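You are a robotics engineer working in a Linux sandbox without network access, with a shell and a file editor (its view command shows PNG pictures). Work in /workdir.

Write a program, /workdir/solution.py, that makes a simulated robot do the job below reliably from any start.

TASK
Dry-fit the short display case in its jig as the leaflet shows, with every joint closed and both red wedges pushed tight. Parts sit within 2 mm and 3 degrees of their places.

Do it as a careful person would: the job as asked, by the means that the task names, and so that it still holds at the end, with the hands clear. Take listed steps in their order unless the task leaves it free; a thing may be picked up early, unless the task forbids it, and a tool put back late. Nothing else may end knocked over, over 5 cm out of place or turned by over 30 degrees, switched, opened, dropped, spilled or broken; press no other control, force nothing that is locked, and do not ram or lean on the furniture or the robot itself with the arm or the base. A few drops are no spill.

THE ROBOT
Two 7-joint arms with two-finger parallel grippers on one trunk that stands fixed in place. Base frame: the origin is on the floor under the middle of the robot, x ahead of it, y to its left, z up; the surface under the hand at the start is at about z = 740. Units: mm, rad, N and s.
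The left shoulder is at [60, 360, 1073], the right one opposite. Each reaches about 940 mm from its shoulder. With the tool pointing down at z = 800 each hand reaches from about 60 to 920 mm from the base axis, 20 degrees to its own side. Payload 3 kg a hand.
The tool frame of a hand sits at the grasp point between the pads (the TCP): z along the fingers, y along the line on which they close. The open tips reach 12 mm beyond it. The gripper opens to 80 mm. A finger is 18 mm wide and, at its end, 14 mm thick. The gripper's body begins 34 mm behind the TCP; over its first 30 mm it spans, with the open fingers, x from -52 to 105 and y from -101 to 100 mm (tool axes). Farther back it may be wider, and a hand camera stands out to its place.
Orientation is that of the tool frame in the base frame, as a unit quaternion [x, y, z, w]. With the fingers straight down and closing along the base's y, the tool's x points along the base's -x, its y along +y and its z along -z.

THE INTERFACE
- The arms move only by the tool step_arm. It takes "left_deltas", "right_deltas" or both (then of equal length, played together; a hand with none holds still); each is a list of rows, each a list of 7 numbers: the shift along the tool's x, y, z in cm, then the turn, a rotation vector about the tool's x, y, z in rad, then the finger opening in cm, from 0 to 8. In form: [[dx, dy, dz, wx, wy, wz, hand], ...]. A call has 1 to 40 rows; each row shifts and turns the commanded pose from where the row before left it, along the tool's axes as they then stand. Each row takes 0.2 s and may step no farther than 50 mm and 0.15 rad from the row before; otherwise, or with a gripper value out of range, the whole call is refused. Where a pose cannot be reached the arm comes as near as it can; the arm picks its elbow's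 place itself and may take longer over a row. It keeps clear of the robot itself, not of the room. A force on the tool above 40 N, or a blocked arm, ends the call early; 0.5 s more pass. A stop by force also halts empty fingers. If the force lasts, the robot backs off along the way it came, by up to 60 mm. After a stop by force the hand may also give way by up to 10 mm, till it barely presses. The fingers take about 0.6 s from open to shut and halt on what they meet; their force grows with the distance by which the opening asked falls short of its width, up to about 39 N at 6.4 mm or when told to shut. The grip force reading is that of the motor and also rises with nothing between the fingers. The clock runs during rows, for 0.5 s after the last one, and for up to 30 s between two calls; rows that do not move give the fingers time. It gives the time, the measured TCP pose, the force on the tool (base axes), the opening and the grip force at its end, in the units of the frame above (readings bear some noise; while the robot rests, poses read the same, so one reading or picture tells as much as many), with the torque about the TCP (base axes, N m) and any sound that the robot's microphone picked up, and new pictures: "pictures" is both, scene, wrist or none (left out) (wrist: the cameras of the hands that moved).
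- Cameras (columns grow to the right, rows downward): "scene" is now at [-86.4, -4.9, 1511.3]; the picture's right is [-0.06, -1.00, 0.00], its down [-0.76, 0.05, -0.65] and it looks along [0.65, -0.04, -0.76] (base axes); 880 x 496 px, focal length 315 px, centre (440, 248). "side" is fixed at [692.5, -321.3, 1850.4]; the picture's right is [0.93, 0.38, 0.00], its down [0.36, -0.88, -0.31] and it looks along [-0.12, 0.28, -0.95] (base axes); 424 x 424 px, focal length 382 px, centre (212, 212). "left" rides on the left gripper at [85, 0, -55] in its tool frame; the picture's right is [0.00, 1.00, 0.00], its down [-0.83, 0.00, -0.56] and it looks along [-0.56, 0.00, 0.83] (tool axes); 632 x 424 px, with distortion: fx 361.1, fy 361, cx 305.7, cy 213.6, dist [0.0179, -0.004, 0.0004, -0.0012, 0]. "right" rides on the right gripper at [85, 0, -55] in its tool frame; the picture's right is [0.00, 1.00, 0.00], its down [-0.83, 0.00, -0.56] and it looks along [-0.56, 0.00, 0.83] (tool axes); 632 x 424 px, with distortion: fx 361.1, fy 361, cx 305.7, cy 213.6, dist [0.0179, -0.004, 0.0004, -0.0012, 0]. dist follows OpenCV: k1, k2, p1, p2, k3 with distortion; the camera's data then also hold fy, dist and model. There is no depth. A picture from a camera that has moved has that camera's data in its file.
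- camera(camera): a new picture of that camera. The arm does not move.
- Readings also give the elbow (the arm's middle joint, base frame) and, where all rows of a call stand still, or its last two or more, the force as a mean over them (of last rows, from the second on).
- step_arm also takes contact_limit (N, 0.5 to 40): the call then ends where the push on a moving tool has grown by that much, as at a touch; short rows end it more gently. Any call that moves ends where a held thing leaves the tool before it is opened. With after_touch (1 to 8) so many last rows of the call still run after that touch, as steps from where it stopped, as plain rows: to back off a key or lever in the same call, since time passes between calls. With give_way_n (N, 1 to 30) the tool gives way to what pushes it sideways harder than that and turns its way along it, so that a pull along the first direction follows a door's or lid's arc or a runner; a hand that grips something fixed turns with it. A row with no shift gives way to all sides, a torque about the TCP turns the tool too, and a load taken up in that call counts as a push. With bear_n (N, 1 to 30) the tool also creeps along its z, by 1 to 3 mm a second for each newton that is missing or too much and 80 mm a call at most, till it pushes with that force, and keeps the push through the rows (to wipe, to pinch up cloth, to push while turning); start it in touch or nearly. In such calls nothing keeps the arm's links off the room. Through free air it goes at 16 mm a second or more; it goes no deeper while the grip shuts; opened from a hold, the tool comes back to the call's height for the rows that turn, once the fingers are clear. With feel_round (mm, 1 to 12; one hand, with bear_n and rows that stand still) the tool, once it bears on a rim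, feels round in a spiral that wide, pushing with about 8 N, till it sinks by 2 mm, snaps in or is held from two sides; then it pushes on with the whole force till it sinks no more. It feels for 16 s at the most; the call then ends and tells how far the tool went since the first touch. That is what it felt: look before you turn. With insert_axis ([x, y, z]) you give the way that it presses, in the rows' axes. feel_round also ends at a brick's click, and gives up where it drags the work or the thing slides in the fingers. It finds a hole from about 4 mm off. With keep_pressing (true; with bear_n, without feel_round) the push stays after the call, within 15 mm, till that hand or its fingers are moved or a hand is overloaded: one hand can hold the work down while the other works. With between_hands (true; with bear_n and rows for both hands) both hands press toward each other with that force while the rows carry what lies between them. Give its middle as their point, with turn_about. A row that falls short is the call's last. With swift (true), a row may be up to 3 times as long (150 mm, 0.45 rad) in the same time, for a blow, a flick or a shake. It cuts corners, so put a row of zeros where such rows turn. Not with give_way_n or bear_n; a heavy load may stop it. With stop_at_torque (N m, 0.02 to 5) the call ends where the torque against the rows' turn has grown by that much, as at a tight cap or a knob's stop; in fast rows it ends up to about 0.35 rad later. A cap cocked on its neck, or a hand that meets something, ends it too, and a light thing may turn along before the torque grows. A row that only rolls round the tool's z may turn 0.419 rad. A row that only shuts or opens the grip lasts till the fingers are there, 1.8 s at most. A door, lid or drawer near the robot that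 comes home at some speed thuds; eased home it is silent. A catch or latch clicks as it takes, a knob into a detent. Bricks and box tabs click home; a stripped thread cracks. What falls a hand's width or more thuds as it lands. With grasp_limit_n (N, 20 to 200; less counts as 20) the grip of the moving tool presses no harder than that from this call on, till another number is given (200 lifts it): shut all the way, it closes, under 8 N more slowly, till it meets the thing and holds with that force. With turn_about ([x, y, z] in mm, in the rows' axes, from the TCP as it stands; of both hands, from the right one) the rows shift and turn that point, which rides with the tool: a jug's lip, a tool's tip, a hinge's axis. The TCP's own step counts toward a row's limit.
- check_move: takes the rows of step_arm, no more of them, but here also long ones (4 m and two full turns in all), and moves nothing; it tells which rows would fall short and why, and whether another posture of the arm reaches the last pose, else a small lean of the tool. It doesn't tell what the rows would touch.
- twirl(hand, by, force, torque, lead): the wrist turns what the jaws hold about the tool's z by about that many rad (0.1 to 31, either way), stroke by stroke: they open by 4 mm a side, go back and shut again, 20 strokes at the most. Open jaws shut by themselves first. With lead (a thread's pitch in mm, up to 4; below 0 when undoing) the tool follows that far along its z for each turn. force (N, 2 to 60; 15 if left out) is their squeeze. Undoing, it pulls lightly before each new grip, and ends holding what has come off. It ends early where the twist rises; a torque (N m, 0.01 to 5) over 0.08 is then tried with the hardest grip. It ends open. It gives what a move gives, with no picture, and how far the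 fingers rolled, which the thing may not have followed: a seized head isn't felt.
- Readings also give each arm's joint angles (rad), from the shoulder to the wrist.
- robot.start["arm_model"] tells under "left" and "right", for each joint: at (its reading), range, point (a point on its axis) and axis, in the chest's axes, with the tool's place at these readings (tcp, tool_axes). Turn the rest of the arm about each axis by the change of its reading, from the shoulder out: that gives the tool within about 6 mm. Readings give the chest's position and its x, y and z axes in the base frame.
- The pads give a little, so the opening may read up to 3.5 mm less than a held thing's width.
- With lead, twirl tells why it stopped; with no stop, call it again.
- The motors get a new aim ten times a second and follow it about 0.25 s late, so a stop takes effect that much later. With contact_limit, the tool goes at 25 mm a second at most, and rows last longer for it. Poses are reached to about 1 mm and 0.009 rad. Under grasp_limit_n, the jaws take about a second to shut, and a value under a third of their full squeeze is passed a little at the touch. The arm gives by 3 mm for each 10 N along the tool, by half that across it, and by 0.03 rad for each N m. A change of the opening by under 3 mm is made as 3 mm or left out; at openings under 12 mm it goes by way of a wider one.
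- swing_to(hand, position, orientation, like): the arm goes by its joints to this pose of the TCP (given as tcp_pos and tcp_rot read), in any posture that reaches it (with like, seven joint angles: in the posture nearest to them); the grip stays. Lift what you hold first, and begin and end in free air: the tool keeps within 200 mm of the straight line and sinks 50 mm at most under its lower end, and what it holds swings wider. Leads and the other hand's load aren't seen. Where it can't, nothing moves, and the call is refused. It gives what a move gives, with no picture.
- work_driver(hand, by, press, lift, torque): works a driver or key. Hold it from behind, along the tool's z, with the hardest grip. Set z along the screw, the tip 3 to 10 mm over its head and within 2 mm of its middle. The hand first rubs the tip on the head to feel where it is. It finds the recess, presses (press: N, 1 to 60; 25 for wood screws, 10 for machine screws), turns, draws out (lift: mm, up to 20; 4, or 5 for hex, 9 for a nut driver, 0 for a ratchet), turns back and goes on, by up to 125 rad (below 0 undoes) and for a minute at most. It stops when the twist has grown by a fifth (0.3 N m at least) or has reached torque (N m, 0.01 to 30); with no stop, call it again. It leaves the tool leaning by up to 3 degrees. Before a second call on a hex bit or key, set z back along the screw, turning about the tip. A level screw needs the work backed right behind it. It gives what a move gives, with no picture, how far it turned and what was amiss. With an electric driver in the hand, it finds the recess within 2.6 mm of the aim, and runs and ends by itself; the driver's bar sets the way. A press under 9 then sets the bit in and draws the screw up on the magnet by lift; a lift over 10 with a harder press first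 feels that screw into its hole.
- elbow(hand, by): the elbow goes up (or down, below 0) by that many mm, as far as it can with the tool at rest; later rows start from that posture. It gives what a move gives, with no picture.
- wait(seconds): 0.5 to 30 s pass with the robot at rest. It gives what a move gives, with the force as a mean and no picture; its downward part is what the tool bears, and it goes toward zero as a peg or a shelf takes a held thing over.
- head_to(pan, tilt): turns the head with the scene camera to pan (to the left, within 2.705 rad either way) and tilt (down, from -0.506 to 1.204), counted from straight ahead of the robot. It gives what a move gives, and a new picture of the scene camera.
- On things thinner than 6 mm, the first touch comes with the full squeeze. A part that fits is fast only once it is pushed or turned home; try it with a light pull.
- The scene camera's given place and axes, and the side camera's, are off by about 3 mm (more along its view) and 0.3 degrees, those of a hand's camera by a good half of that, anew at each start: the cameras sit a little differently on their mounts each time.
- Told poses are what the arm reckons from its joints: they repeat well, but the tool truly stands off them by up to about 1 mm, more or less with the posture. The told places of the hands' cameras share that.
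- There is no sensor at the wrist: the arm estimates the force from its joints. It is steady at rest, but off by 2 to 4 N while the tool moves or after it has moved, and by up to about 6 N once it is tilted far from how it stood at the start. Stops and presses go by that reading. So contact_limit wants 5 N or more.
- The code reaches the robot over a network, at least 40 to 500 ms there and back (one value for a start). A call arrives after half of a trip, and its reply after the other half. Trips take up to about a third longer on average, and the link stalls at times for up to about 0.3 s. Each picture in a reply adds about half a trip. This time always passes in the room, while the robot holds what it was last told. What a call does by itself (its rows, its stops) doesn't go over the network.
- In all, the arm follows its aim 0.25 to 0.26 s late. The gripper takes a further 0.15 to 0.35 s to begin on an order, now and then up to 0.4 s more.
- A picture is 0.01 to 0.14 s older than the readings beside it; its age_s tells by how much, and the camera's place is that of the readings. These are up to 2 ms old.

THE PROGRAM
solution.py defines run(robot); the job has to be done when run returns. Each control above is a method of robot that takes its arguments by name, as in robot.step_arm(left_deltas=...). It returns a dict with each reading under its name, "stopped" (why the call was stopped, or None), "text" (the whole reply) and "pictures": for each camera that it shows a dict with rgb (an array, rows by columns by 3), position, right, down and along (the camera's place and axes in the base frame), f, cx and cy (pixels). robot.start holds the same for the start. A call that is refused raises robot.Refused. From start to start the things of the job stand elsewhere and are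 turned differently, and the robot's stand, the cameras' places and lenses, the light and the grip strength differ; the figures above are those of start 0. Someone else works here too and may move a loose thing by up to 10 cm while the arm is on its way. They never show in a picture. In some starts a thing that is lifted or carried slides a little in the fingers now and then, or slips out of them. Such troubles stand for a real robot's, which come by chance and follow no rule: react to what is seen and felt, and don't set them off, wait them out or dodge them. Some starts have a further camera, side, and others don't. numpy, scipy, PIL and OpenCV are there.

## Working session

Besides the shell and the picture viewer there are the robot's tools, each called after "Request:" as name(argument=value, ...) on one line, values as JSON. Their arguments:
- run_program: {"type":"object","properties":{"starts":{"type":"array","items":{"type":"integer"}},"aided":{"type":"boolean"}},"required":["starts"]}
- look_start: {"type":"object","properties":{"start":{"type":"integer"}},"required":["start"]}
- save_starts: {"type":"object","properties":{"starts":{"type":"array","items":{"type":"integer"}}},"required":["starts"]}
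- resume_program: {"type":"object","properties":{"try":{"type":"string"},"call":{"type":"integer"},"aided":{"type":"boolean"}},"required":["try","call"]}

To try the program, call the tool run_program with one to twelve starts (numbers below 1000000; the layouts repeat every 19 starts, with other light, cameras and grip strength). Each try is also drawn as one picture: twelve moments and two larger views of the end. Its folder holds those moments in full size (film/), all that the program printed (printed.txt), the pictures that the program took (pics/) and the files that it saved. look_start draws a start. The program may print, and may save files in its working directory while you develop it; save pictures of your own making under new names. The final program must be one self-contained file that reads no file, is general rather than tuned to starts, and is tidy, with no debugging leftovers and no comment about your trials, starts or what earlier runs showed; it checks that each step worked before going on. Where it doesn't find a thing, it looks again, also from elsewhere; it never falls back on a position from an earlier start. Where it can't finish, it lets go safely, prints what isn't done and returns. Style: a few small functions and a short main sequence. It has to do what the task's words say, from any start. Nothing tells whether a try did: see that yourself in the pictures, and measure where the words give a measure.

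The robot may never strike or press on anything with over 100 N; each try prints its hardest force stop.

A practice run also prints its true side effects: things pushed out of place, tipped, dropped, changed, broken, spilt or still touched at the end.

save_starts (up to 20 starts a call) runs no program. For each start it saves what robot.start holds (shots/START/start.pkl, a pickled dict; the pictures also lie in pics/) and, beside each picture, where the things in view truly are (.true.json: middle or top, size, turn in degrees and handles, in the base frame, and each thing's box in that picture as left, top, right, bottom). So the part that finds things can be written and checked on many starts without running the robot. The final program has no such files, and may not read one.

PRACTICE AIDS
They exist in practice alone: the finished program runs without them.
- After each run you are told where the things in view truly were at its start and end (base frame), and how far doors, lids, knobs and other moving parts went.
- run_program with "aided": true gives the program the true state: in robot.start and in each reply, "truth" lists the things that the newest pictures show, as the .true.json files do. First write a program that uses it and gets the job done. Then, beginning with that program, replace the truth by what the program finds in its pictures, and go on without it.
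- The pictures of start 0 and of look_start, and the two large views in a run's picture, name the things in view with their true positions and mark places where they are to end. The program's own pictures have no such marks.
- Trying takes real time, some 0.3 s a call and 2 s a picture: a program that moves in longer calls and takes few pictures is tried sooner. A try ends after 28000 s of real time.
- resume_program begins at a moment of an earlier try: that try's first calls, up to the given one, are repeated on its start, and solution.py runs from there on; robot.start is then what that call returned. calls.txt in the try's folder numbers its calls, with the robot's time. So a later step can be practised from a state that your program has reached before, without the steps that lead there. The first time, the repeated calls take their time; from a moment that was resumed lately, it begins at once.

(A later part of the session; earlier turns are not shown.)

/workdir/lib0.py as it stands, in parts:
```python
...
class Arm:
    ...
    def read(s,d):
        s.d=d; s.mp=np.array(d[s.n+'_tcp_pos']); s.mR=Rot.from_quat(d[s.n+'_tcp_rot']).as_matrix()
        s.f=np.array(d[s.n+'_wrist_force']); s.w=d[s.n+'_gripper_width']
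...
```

View /workdir/tmp/a.png

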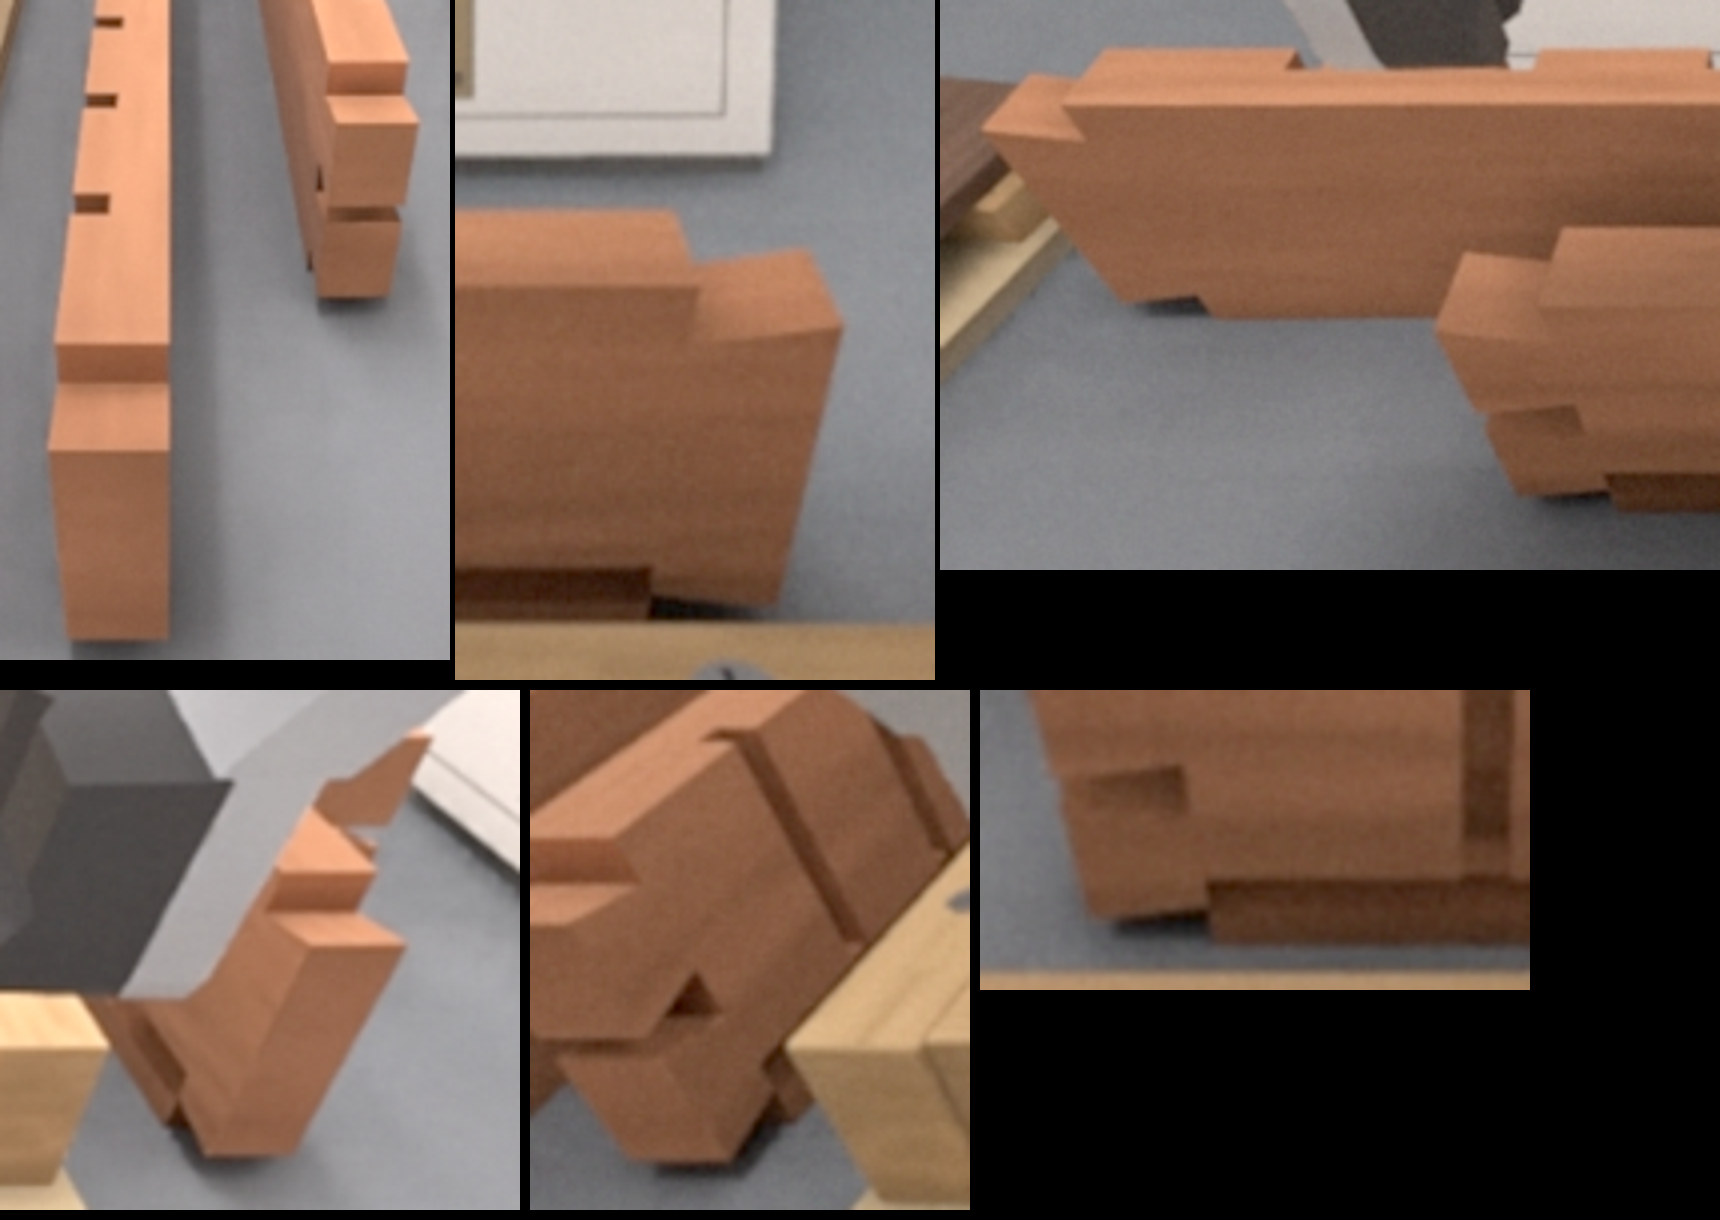

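```bash
cd /workdir; cat > tmp/pl.py <<'E'
import json,numpy as np,cv2
from PIL import Image
def load(f):
    c=json.load(open(f.replace('.png','.json')))
    for k in ('position','right','down','along','dist'):
        if k in c: c[k]=np.array(c[k],float)
    c['rgb']=np.asarray(Image.open(f).convert('RGB')); return c
def ray(c,u,v):
    K=np.array([[c['f'],0,c['cx']],[0,c.get('fy',c['f']),c['cy']],[0,0,1]])
    x,y=cv2.undistortPoints(np.array([[[u,v]]],float),K,c.get('dist',np.zeros(5)))[0,0]
    return c['along']+x*c['right']+y*c['down']
def onz(c,u,v,z,ax=2):
    r=ray(c,u,v); return c['position']+r*(z-c['position'][ax])/r[ax]
E
python3 - <<'E'
import sys; sys.path.insert(0,'/workdir/tmp')
from pl import *
np.set_printoptions(precision=1,suppress=True)
D='/workdir/runs/003_start0/pics/'
def m(u,v,q): # montage px -> picture px
    u-=948*(q%2); v-=636*(q//2); return 631.5-u/1.5, 423.5-v/1.5
c=load(D+'002_left.png')
for n,u,v,z in [('plate nl',160,525,752),('plate nr',791,525,752),('pad fl',237,187,758),('pad fr',712,187,758),('pad nl',237,381,758),('pad nr',712,381,758),('lfence nl',151,372,780),('lfence nr',184,372,780),('lfence nr foot',208,366,752),('ffence fl',148,104,780),('ffence in',470,137,780),('ffence foot',470,151,752),('b1',215,529,766),('b1',354,529,766),('b1',216,477,766),('b1',354,493,766),('b2',560,529,766),('b2',699,529,766),('b2',560,477,766),('b2',699,493,766)]:
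    print(n,onz(c,*m(u,v,0),z))
c=load(D+'026_right.png')
for n,u,v,y in [('plate top',1096,1148,-186),('plate bot',1110,1172,-186),('pad top',1441,993,-137),('pad bot',1441,1005,-137),('blk top',1179,950,-127),('blk bot',1189,980,-127)]:
    print(n,onz(c,*m(u,v,3),y,1))
c=load(D+'029_right.png')
for n,u,v,y in [('fence top',1150,440,-186),('fence top',1221,440,-186),('fence bot',1183,498,-186),('plate',1262,537,-186),('plate',1258,556,-186),('side sh',1381,308,-134),('side sh',1382,326,-134),('tail',1378,359,-150),('tail',1388,455,-150)]:
    print(n,onz(c,*m(u,v,1),y,1))
E
```

```text
plate nl [394.4 197.4 752. ]
plate nr [ 394.9 -181.   752. ]
pad fl [596.2 149.1 758. ]
pad fr [ 596.5 -131.6  758. ]
pad nl [481.5 149.1 758. ]
pad nr [ 481.8 -131.8  758. ]
lfence nl [489.1 185.9 780. ]
lfence nr [489.1 167.9 780. ]
lfence nr foot [489.8 169.2 752. ]
ffence fl [636.2 187.4 780. ]
ffence in [618.9  10.7 780. ]
ffence foot [619.7  11.6 752. ]
b1 [397.4 157.6 766. ]
b1 [397.2  77.8 766. ]
b1 [427.2 157.2 766. ]
b1 [417.9  77.9 766. ]
b2 [397.3 -41.  766. ]
b2 [ 397.6 -120.8  766. ]
b2 [427.2 -41.  766. ]
b2 [ 418.3 -120.9  766. ]
plate top [ 403.1 -186.   765.2]
plate bot [ 402.  -186.   754.2]
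pad top [ 481.9 -137.   765.9]
pad bot [ 481.9 -137.   760.8]
blk top [ 403.2 -127.   774. ]
blk bot [ 402.6 -127.   761.6]
fence top [ 635.  -186.   803.5]
fence top [ 648.6 -186.   803.4]
fence bot [ 635.1 -186.   782.8]
plate [ 648.6 -186.   765.5]
plate [ 645.6 -186.   756. ]
side sh [ 674.9 -134.   793.2]
side sh [ 674.7 -134.   786.5]
tail [ 675.  -150.   789.2]
tail [ 675.2 -150.   746.8]
```

```bash
cd /workdir; cat > tmp/geo.py <<'E'
import sys; sys.path.insert(0,'/workdir/tmp')
from pl import *
from scipy.spatial.transform import Rotation as Rot
from scipy.optimize import least_squares
from scipy.ndimage import map_coordinates, gaussian_filter
np.set_printoptions(precision=2,suppress=True,linewidth=160)
FACES=[(0,3,2,1),(4,5,6,7),(0,1,5,4),(1,2,6,5),(2,3,7,6),(3,0,4,7)]
EDGES=[(0,1),(1,2),(2,3),(3,0),(4,5),(5,6),(6,7),(7,4),(0,4),(1,5),(2,6),(3,7)]
def prism(q,z0,z1): return np.array([[*p,z0] for p in q]+[[*p,z1] for p in q],float)
def box(x0,x1,y0,y1,z0,z1): return prism([(x0,y0),(x1,y0),(x1,y1),(x0,y1)],z0,z1)
def planes(S):
    S=np.asarray(S); F=np.array(FACES)
    n=np.cross(S[:,F[:,2]]-S[:,F[:,0]],S[:,F[:,3]]-S[:,F[:,1]]); n/=np.linalg.norm(n,axis=-1,keepdims=True)
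    c=S[:,F].mean(2); n*=np.sign(((c-S.mean(1)[:,None])*n).sum(-1))[...,None]
    return n,(n*c).sum(-1)
def inside(P,n,d,m=0): return ((np.einsum('pk,sfk->psf',P,n)-d)<-m).all(-1).any(-1)
def hidden(P,C,n,d,m=0.15):
    a=np.einsum('pk,sfk->psf',P,n)-d+m; b=(n@C-d+m)[None]
    with np.errstate(all='ignore'):
        t=a/(a-b)
    lo=np.where((a>0)&(b<=0),t,0).max(-1); hi=np.where((a<=0)&(b>0),t,1).min(-1)
    return ((lo<hi)&~((a>0)&(b>0)).any(-1)).any(-1)
def samples(S,step):
    S=np.asarray(S); out=[]
    for i,s in enumerate(S):
        for a,b in EDGES:
            k=max(2,int(np.linalg.norm(s[a]-s[b])/step))
            out+=[(i,a,b,(j+.5)/k) for j in range(k)]
    out=np.array(out); P,T=pts(S,out)
    n,d=planes(S)
    u=np.cross(T,np.where(abs(T[:,2:])>.7,[[1,0,0]],[[0,0,1]])); u/=np.linalg.norm(u,axis=1,keepdims=True); v=np.cross(T,u)
    cnt=sum(inside(P+.2*(u*np.cos(a)+v*np.sin(a)),n,d).astype(int) for a in (np.arange(4)+.5)*np.pi/2)
    out=out[cnt%2==1]
    P,_=pts(S,out); _,i=np.unique(P.round(1),axis=0,return_index=True)
    return out[np.sort(i)]
def pts(S,o):
    S=np.asarray(S); i,a,b=o[:,:3].astype(int).T
    T=S[i,b]-S[i,a]
    return S[i,a]+T*o[:,3:],T/np.linalg.norm(T,axis=1,keepdims=True)
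def pose(x,y,z,yaw,rx=0,ry=0):
    M=np.eye(4); M[:3,:3]=Rot.from_euler('xyz',[rx,ry,yaw]).as_matrix(); M[:3,3]=x,y,z; return M
def ap(M,P): return P@M[:3,:3].T+M[:3,3]
def camM(c,e=np.zeros(6)):
    M=np.eye(4); M[:3,:3]=Rot.from_matrix(np.array([c['right'],c['down'],c['along']]).T).as_matrix(); M[:3,3]=c['position']
    E=np.eye(4); E[:3,:3]=Rot.from_rotvec(e[3:]/100).as_matrix(); E[:3,3]=e[:3]
    return M@E
def proj(c,M,P):
    Q=(P-M[:3,3])@M[:3,:3]; x,y=Q[:,0]/Q[:,2],Q[:,1]/Q[:,2]
    k1,k2,p1,p2,k3=c.get('dist',np.zeros(5)); r=x*x+y*y; g=1+k1*r+k2*r*r
    return np.c_[c['f']*(x*g+2*p1*x*y+p2*(r+2*x*x))+c['cx'],c.get('fy',c['f'])*(y*g+p1*(r+2*y*y)+2*p2*x*y)+c['cy']],Q[:,2]
def fingers(c):
    m=np.zeros((424,632),np.uint8)
    cv2.fillPoly(m,[np.array([[0,424],[0,400],[80,300],[175,300],[175,424]]),np.array([[632,424],[632,400],[525,300],[428,300],[428,424]])],1); return m
def match(c,uv,nrm,r):
    if 'f32' not in c: c['f32']=cv2.GaussianBlur(c['rgb'].astype(np.float32),(0,0),0.6)
    s=np.arange(-r-1,r+1.01,.5); t=np.arange(-2,3.)
    tan=nrm[:,::-1]*[1,-1]
    X=(uv[:,None,None]+s[None,:,None,None]*nrm[:,None,None]+t[None,None,:,None]*tan[:,None,None]).astype(np.float32)
    I=cv2.remap(c['f32'],X[...,0].reshape(len(uv),-1),X[...,1].reshape(len(uv),-1),cv2.INTER_CUBIC,borderMode=cv2.BORDER_REPLICATE).reshape(len(uv),len(s),len(t),3).mean(2)
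    g=np.linalg.norm(I[:,2:]-I[:,:-2],axis=-1); s=s[1:-1]
    pk=(g[:,1:-1]>=g[:,2:])&(g[:,1:-1]>=g[:,:-2])
    sc=np.where(pk,np.minimum(g[:,1:-1],15)*np.exp(-.5*(s[1:-1]/r)**2),0); k=sc.argmax(1)+1; i=np.arange(len(k))
    a,b,cc=g[i,k-1],g[i,k],g[i,k+1]
    off=s[k]+.5*np.clip(.5*(a-cc)/np.minimum(a-2*b+cc,-1e-6),-.5,.5)
    return off,np.where(sc.max(1)>0,b,0)
E
cat > tmp/meas.py <<'E'
from geo import *
import glob,pickle
G=dict(px0=-145,px1=98,py0=-190,py1=190,pt=12,fx=80,fx1=98,fy0=-178,fy1=178,fh=28,lx0=-50,ly=160,ly1=178,lh=28,
 dx0=-57.5,dx1=57.5,dy0=-140.5,dy1=140.5,dh=6,bx=-142,bh=14,b1y0=69,b1y1=149,b1a=-121.5,b1b=-112,b2y0=-129.5,b2y1=-49.5,b2a=-121.5,b2b=-112,
 sl=160,sh=144,st=8,sH=52,hw=3.5,hd=6,hs=36,g0=6,g1=12.5,gd=6,ta0=6,ta1=3.5,tb0=20,tb1=23,tc0=32,tc1=29,td0=46,td1=48.5,
 el=80,es=64,et=8,pa0=6,pa1=3.5,pb0=20,pb1=23,pc0=32,pc1=29,pd0=46,pd1=48.5,
 wl=40,wy=-21,wa=11.5,wb=21,wh=24,bw=24,bl=69.5,bz0=15.5,bz1=21.5,vt=3,vl=69.5,vz0=9,vz1=49)
def jig(g): 
    return [box(g['px0'],g['px1'],g['py0'],g['py1'],-g['pt'],0),box(g['fx'],g['fx1'],g['fy0'],g['fy1'],0,g['fh']),box(g['lx0'],g['fx'],g['ly'],g['ly1'],0,g['lh']),box(g['dx0'],g['dx1'],g['dy0'],g['dy1'],0,g['dh'])]+[prism([(g['bx'],g[b+'y0']),(g[b+'a'],g[b+'y0']),(g[b+'b'],g[b+'y1']),(g['bx'],g[b+'y1'])],0,g['bh']) for b in('b1','b2')]
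def side(g):
    # x along, grooved face at -y
    t=g['st']; sh=g['sh']
    S=[box(-sh,sh,-t+g['hd'],t,0,g['sH']),box(-sh,sh,-t,-t+g['hd'],0,g['g0'])]
    e=[-sh]+[v for k in range(-3,4) for v in (k*g['hs']-g['hw'],k*g['hs']+g['hw'])]+[sh]
    S+=[box(e[2*i],e[2*i+1],-t,-t+g['hd'],g['g1'],g['sH']) for i in range(8)]
    for s,ab in ((-1,'ab'),(-1,'cd'),(1,'ad')):
        a,b='t'+ab[0],'t'+ab[1]
        S.append(prism([(s*sh,g[a+'0']),(s*g['sl'],g[a+'1']),(s*g['sl'],g[b+'1']),(s*sh,g[b+'0'])],-t,t)[:,[0,2,1]])
    return S
def end(g):
    # y along, inner face at +x
    t=g['et']; S=[box(-t,t,-g['es'],g['es'],0,g['sH'])]
    for s in(-1,1):
        for a0,a1,b0,b1 in((0,0,g['pa0'],g['pa1']),(g['pb0'],g['pb1'],g['pc0'],g['pc1']),(g['pd0'],g['pd1'],g['sH'],g['sH'])):
            S.append(prism([(t,a0),(-t,a1),(-t,b1),(t,b0)],s*g['es'],s*g['el'])[:,[0,2,1]])
    return S
def wedge(g): return [prism([(-g['wl'],g['wy']),(g['wl'],g['wy']),(g['wl'],g['wb']),(-g['wl'],g['wa'])],0,g['wh'])]
def wedge(g): return [prism([(-g['wl'],-g['wa']),(g['wl'],-g['wb']),(g['wl'],-g['wy']),(-g['wl'],-g['wy'])],0,g['wh'])]
def board(g): return [box(-g['bw'],g['bw'],-g['bl'],g['bl'],g['bz0'],g['bz1'])]
def div(g): return [box(-g['vt'],g['vt'],-g['vl'],g['vl'],g['vz0'],g['vz1'])]
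T=json.load(open('/workdir/shots/0/pics/000_left.true.json'))['things']
fn={'grooved cherry side':side,'cherry end piece':end,'red wedge':wedge,'walnut back board':board,'short maple divider':div}
objs=[(jig,[539.5,8.5,752,0])]+[(fn[t['name']],[*t['centre'][:2],740,np.radians(t['yaw'])]) for t in T]
objs+=[(div,[507-4.5*k,-393-29.6*k,740,np.radians(-99)]) for k in (1,2,3)]
fs=sorted(f for f in glob.glob('/workdir/runs/003_start0/pics/*.png') if '000_' not in f)[:-2]
cams=[load(f) for f in fs]
def overlay(k,g,O,E,sc=2):
    c=cams[k]; M=camM(c,E['left' in fs[k]])
    W=[ap(pose(*o),np.array(f(g)).reshape(-1,3)).reshape(-1,8,3) for (f,_),o in zip(objs,O)]
    n,d=planes(np.concatenate(W)); im=cv2.resize(((c['rgb']/255)**.75*255).astype('uint8'),None,fx=sc,fy=sc,interpolation=cv2.INTER_CUBIC)
    for (f,_),w in zip(objs,W):
        P,_=pts(w,samples(f(g),1.5)); uv,z=proj(c,M,P); ok=(z>20)&(abs(uv-[316,212])<[316,212]).all(1); P=P[ok]; uv=uv[ok]
        if len(P):
            for p in uv[~hidden(P,M[:3,3],n,d)]: cv2.circle(im,tuple(((p+.5)*sc-.5).round().astype(int)),0,(0,255,255),-1)
    return im[::-1,::-1]
if __name__=='__main__':
    O=[o for _,o in objs]; E={True:np.zeros(6),False:np.zeros(6)}
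    ims=[overlay(k,G,O,E,1.5) for k in (0,6,13,12)]
    Image.fromarray(np.vstack([np.hstack(ims[:2]),np.hstack(ims[2:])])).save('/workdir/tmp/a.png')
E
cd tmp; time python3 meas.py
```

```text
real	0m5.044s
user	0m3.725s
sys	0m1.289s
```

View /workdir/tmp/a.png

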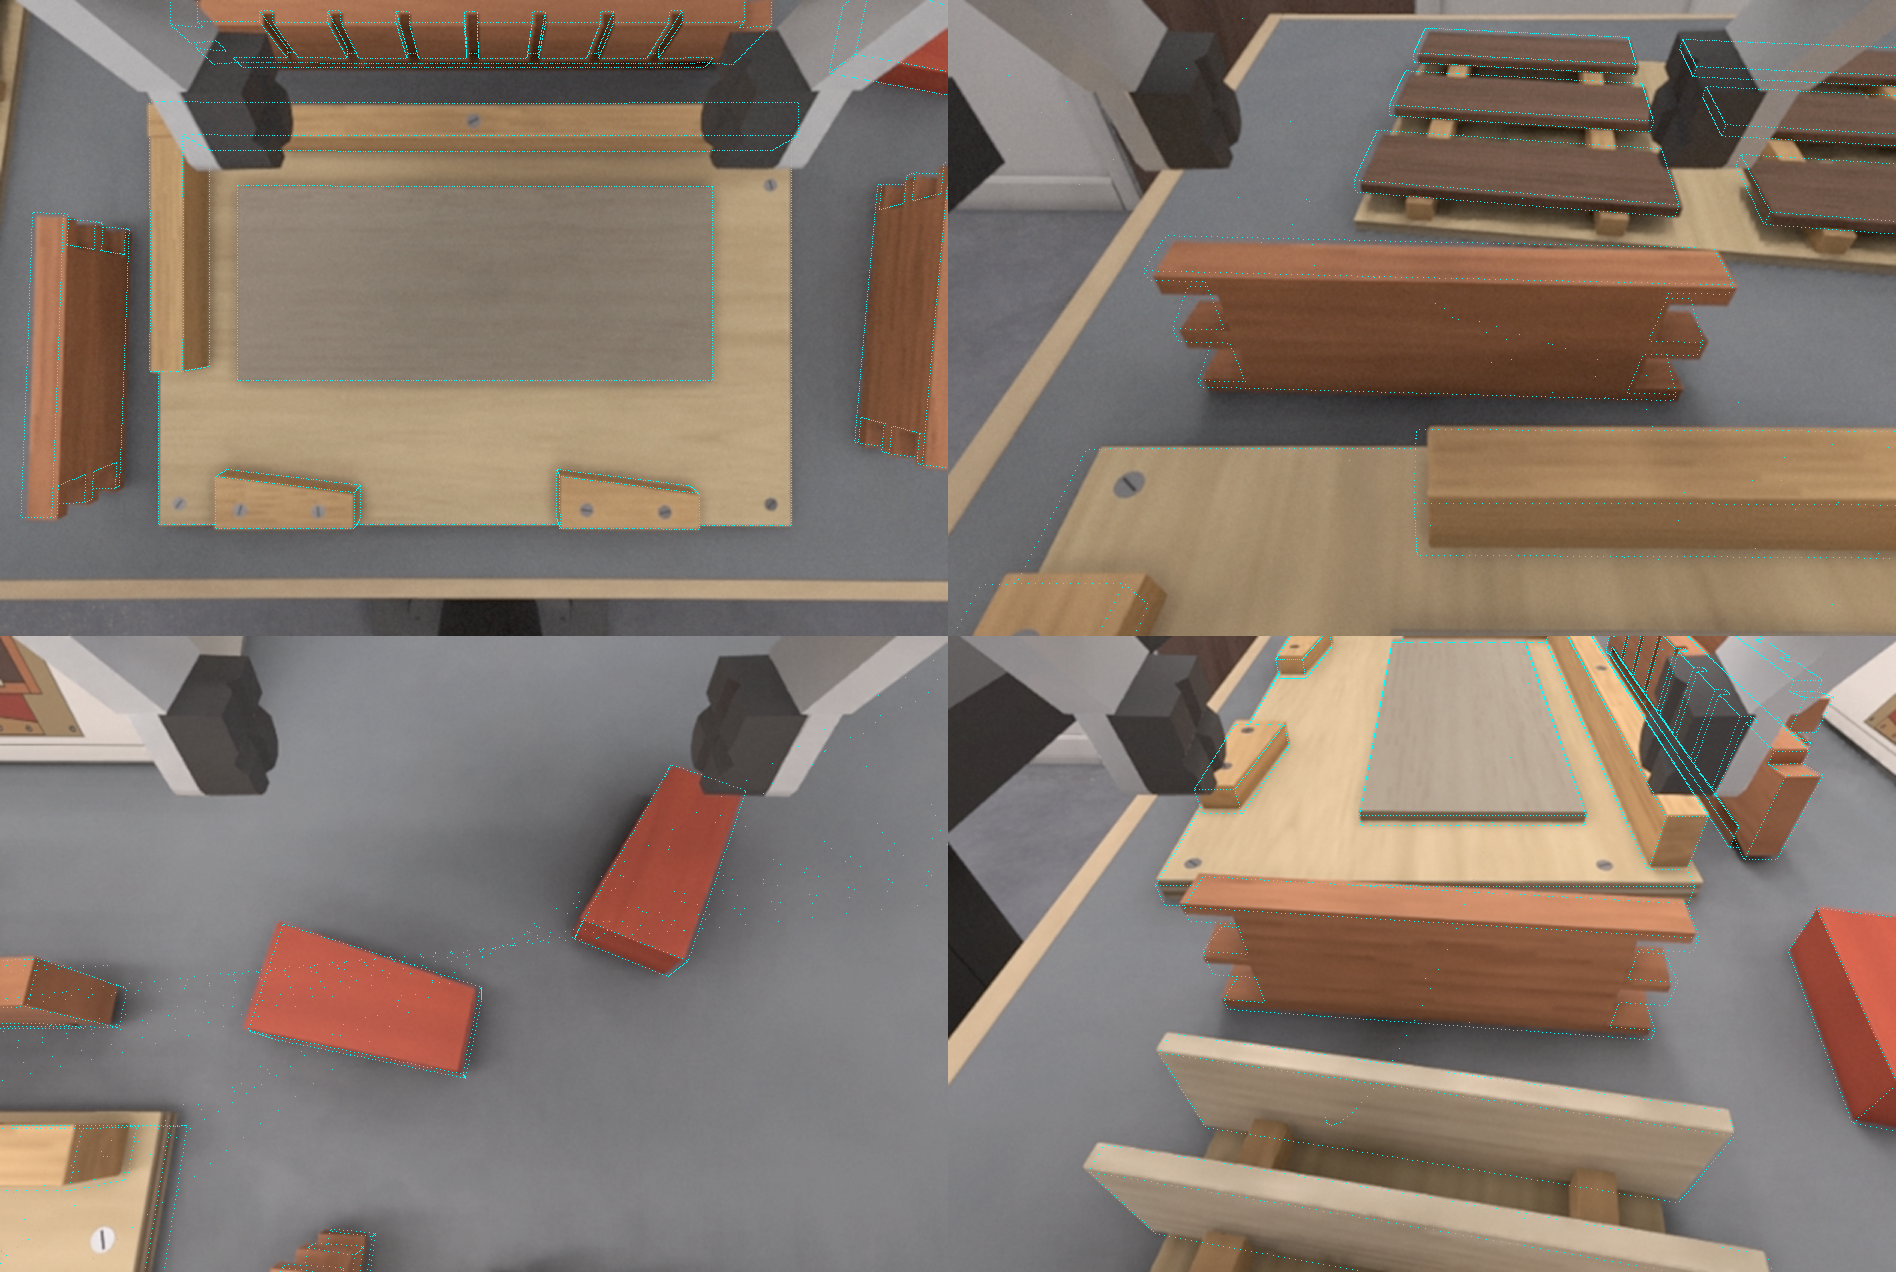

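```bash
cd /workdir/tmp; python3 - <<'E'
s=open('meas.py').read()
s=s.replace("[(t,a0),(-t,a1),(-t,b1),(t,b0)]","[(-t,a0),(t,a1),(t,b1),(-t,b0)]").replace("inner face at +x","inner face at -x")
s=s.replace("pa0=6,pa1=3.5,pb0=20,pb1=23,pc0=32,pc1=29,pd0=46,pd1=48.5","pa0=6.5,pa1=4,pb0=21,pb1=23.5,pc0=31,pc1=28.5,pd0=45.5,pd1=48")
s=s.replace("tb0=20,tb1=23,tc0=32,tc1=29","tb0=21,tb1=23.5,tc0=31,tc1=28.5")
open('meas.py','w').write(s)
s=open('geo.py').read()
s=s.replace("r=x*x+y*y; g","r=np.minimum(x*x+y*y,2); g")
open('geo.py','w').write(s)
E
cat > bundle.py <<'E'
from meas import *
keys=[k for k in G if k not in('fx','ly','sl','sH','el','wl','g0','gd')]
keys=[k for k in G if k not in('fx','ly','gd','wy')]
no=len(objs); nc=len(cams)
x0=np.r_[[G[k] for k in keys],np.array([o for _,o in objs]).ravel()*np.tile([1,1,1,100],no),np.zeros(12),np.zeros(6*nc)]
sig=np.r_[np.full(len(keys),3.),[3,3,3,3],np.tile([1,1,.02,1],no-1),np.tile([2,2,2,.3,.3,.3],2),np.tile([.4,.4,.4,.08,.08,.08],nc)]
for k in('sl','sH','el','wl','wh'): sig[keys.index(k)]=.1
def unpack(x):
    g=dict(G); g.update(zip(keys,x)); x=x[len(keys):]
    O=x[:4*no].reshape(-1,4)/[1,1,1,100]; x=x[4*no:]
    return g,O,{True:x[:6],False:x[6:12]},x[12:].reshape(-1,6)
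SM=[samples(f(G),3) for f,_ in objs]
def world(x):
    g,O,E,V=unpack(x)
    W=[ap(pose(*o),np.array(f(g)).reshape(-1,3)).reshape(-1,8,3) for (f,_),o in zip(objs,O)]
    PT=[pts(w,s) for w,s in zip(W,SM)]
    return W,np.vstack([p for p,_ in PT]),np.vstack([t for _,t in PT]),[camM(c,E['left' in f]+v) for c,f,v in zip(cams,fs,V)]
x=x0.copy()
for r in (9,7,5,4,3,2,2,1.5):
    W,P,T,Ms=world(x); n,d=planes(np.concatenate(W)); obs=[]
    for c,M in zip(cams,Ms):
        uv,z=proj(c,M,P); ok=(z>20)&(z<450)&(abs(uv-[316,212])<[310,206]).all(1); i=np.where(ok)[0]
        i=i[fingers(c)[uv[i,1].astype(int),uv[i,0].astype(int)]==0]
        i=i[~hidden(P[i],M[:3,3],n,d)]
        t=proj(c,M,P[i]+T[i])[0]-uv[i]; t/=np.linalg.norm(t,axis=1,keepdims=True); nr=t[:,::-1]*[1,-1]
        off,gr=match(c,uv[i],nr,r); k=gr>5
        obs.append((i[k],(uv[i]+nr*off[:,None])[k],nr[k],np.minimum(gr[k]/15,1)))
    def res(x):
        _,P,_,Ms=world(x)
        return np.concatenate([((proj(c,M,P[i])[0]-q)*nr).sum(1) for c,M,(i,q,nr,w) in zip(cams,Ms,obs)])
    w0=np.concatenate([o[3] for o in obs]); e=res(x)
    J=np.array([(res(x+.01*v)-e)/.01 for v in np.eye(len(x))]).T
    dx=np.zeros(len(x))
    for it in range(6):
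        w=w0/(1+((e+J@dx)/(r/5))**2)*.5
        H=J.T@(J*w[:,None])+np.diag(1/sig**2)
        dx=-np.linalg.solve(H,J.T@(w*e)+(x-x0)/sig**2)
    x+=dx; print(r,len(e),np.median(abs(res(x))))
g,O,E,V=unpack(x); sd=np.sqrt(np.diag(np.linalg.inv(H)))
print(', '.join(f'{k}={g[k]:.2f}({s:.2f})' for k,s in zip(keys,sd))); print(O*[1,1,1,57.3]); print(E); print(V)
pickle.dump((g,O,E,V),open('fit.pkl','wb'))
E
time python3 bundle.py
```

```text
9 19624 0.2777398916680608
7 19728 0.22130439374540314
5 19445 0.18369240357474895
4 19283 0.1665895875068853
3 19168 0.1522774051925988
2 18911 0.14510335375737451
2 18951 0.14487666178509193
1.5 18827 0.13932007876447822
px0=-145.38(0.13), px1=98.59(0.12), py0=-190.64(0.16), py1=189.23(0.10), pt=9.40(0.15), fx1=97.69(0.06), fy0=-180.30(0.19), fy1=179.26(0.22), fh=27.58(0.08), lx0=-50.16(0.14), ly1=177.90(0.09), lh=27.51(0.09), dx0=-58.39(0.10), dx1=57.19(0.06), dy0=-141.42(0.17), dy1=140.01(0.18), dh=5.95(0.09), bx=-142.44(0.14), bh=13.71(0.12), b1y0=69.57(0.25), b1y1=149.16(0.15), b1a=-122.79(0.20), b1b=-111.91(0.17), b2y0=-130.13(0.31), b2y1=-50.79(0.27), b2a=-122.81(0.19), b2b=-111.91(0.18), sl=159.97(0.08), sh=144.04(0.13), st=8.06(0.03), sH=51.91(0.06), hw=3.09(0.03), hd=6.28(0.10), hs=36.01(0.02), g0=12.05(0.10), g1=12.06(0.10), ta0=7.10(0.35), ta1=4.78(0.24), tb0=21.43(0.57), tb1=23.96(0.31), tc0=30.26(0.42), tc1=27.82(0.29), td0=44.41(0.20), td1=46.94(0.16), el=79.94(0.06), es=63.93(0.13), et=7.93(0.03), pa0=6.81(0.21), pa1=4.47(0.21), pb0=22.01(0.23), pb1=24.47(0.24), pc0=29.98(0.19), pc1=27.53(0.19), pd0=45.10(0.18), pd1=47.50(0.25), wl=39.92(0.08), wa=9.63(0.28), wb=20.60(0.25), wh=23.87(0.09), bw=23.71(0.04), bl=69.49(0.09), bz0=16.38(0.13), bz1=21.01(0.12), vt=2.87(0.02), vl=69.43(0.09), vz0=9.70(0.22), vz1=48.75(0.11)
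[[ 540.74   11.26  752.01    0.01]
 [ 683.42   10.59  740.01  -90.05]
 [ 730.3    99.49  739.99   90.53]
 [ 494.02  235.38  740.     88.4 ]
 [ 684.77 -253.55  740.     79.  ]
 [ 520.86 -241.39  740.    -94.57]
 [ 743.27 -369.47  740.    156.77]
 [ 552.2   496.9   740.    -98.07]
 [ 541.29  419.54  740.    -98.06]
 [ 530.39  342.48  740.    -98.04]
 [ 725.26  472.4   740.    -98.08]
 [ 714.43  394.87  740.    -98.17]
 [ 703.57  317.95  740.    -98.02]
 [ 520.53 -303.87  740.    -98.73]
 [ 516.05 -333.54  740.    -98.73]
 [ 511.53 -363.2   740.    -98.73]
 [ 506.94 -392.81  740.    -98.75]
 [ 502.38 -422.39  740.    -98.74]
 [ 497.81 -451.96  740.    -98.73]
 [ 493.38 -481.43  740.    -99.05]]
{True: array([ 1.43,  1.09, -0.94, -0.13,  0.14,  0.02]), False: array([-0.97, -0.6 ,  1.12,  0.09, -0.  , -0.21])}
[[ 0.09 -0.04 -0.03  0.   -0.01  0.05]
 [-0.06 -0.05  0.02 -0.01  0.   -0.03]
 [-0.05 -0.14 -0.17  0.01 -0.    0.02]
 [-0.01 -0.03 -0.05 -0.   -0.03  0.01]
 [ 0.05 -0.09 -0.03  0.   -0.    0.01]
 [-0.08 -0.09  0.07 -0.   -0.   -0.02]
 [ 0.18  0.14  0.09  0.04  0.03 -0.03]
 [ 0.11 -0.02 -0.06  0.02  0.04 -0.  ]
 [-0.18  0.21  0.15 -0.02 -0.01  0.03]
 [ 0.01  0.16 -0.02 -0.05  0.   -0.03]
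 [-0.18  0.07  0.1  -0.05 -0.01  0.05]
 [-0.27  0.14  0.11 -0.03 -0.05 -0.01]
 [ 0.14 -0.08 -0.2   0.03  0.02 -0.04]
 [-0.18  0.27 -0.01 -0.01 -0.02  0.02]
 [-0.34  0.06  0.03 -0.01 -0.04  0.01]
 [ 0.21 -0.05  0.12  0.01  0.02 -0.01]
 [ 0.34 -0.33 -0.06  0.01  0.02 -0.04]
 [ 0.25 -0.11 -0.04  0.05  0.06  0.  ]]
real	0m44.313s
user	0m41.355s
sys	0m7.607s
```

```bash
cd /workdir/tmp; python3 - <<'E'
from meas import *
g,O,E,V=pickle.load(open('fit.pkl','rb'))
out=[]
for k,h in ((14,False),(2,True)):
    c=cams[k]; M=camM(c,E[h]); 
    C=np.eye(4); C[:3,:3]=Rot.from_matrix(np.array([[0,1,0],[-0.8274,0,-0.5616],[-0.5616,0,0.8274]]).T).as_matrix(); C[:3,3]=85,0,-55
    T=camM(c)@np.linalg.inv(C)
    sc=4
    im=cv2.resize(((c['rgb']/255)**.55*255).astype('uint8'),None,fx=sc,fy=sc,interpolation=cv2.INTER_CUBIC)
    S=[box(-9,9,40,54,-8,12),box(-9,9,-54,-40,-8,12)]
    P,_=pts(S,samples(S,.5)); uv,z=proj(c,M,ap(T,P))
    for p in uv: cv2.circle(im,tuple(((p+.5)*sc-.5).round().astype(int)),1,(0,255,255),-1)
    out.append(np.hstack([im[290*sc:,20*sc:200*sc],im[290*sc:,410*sc:590*sc]]))
Image.fromarray(np.vstack(out)).save('a.png')
E
```

```text
(no output)
```

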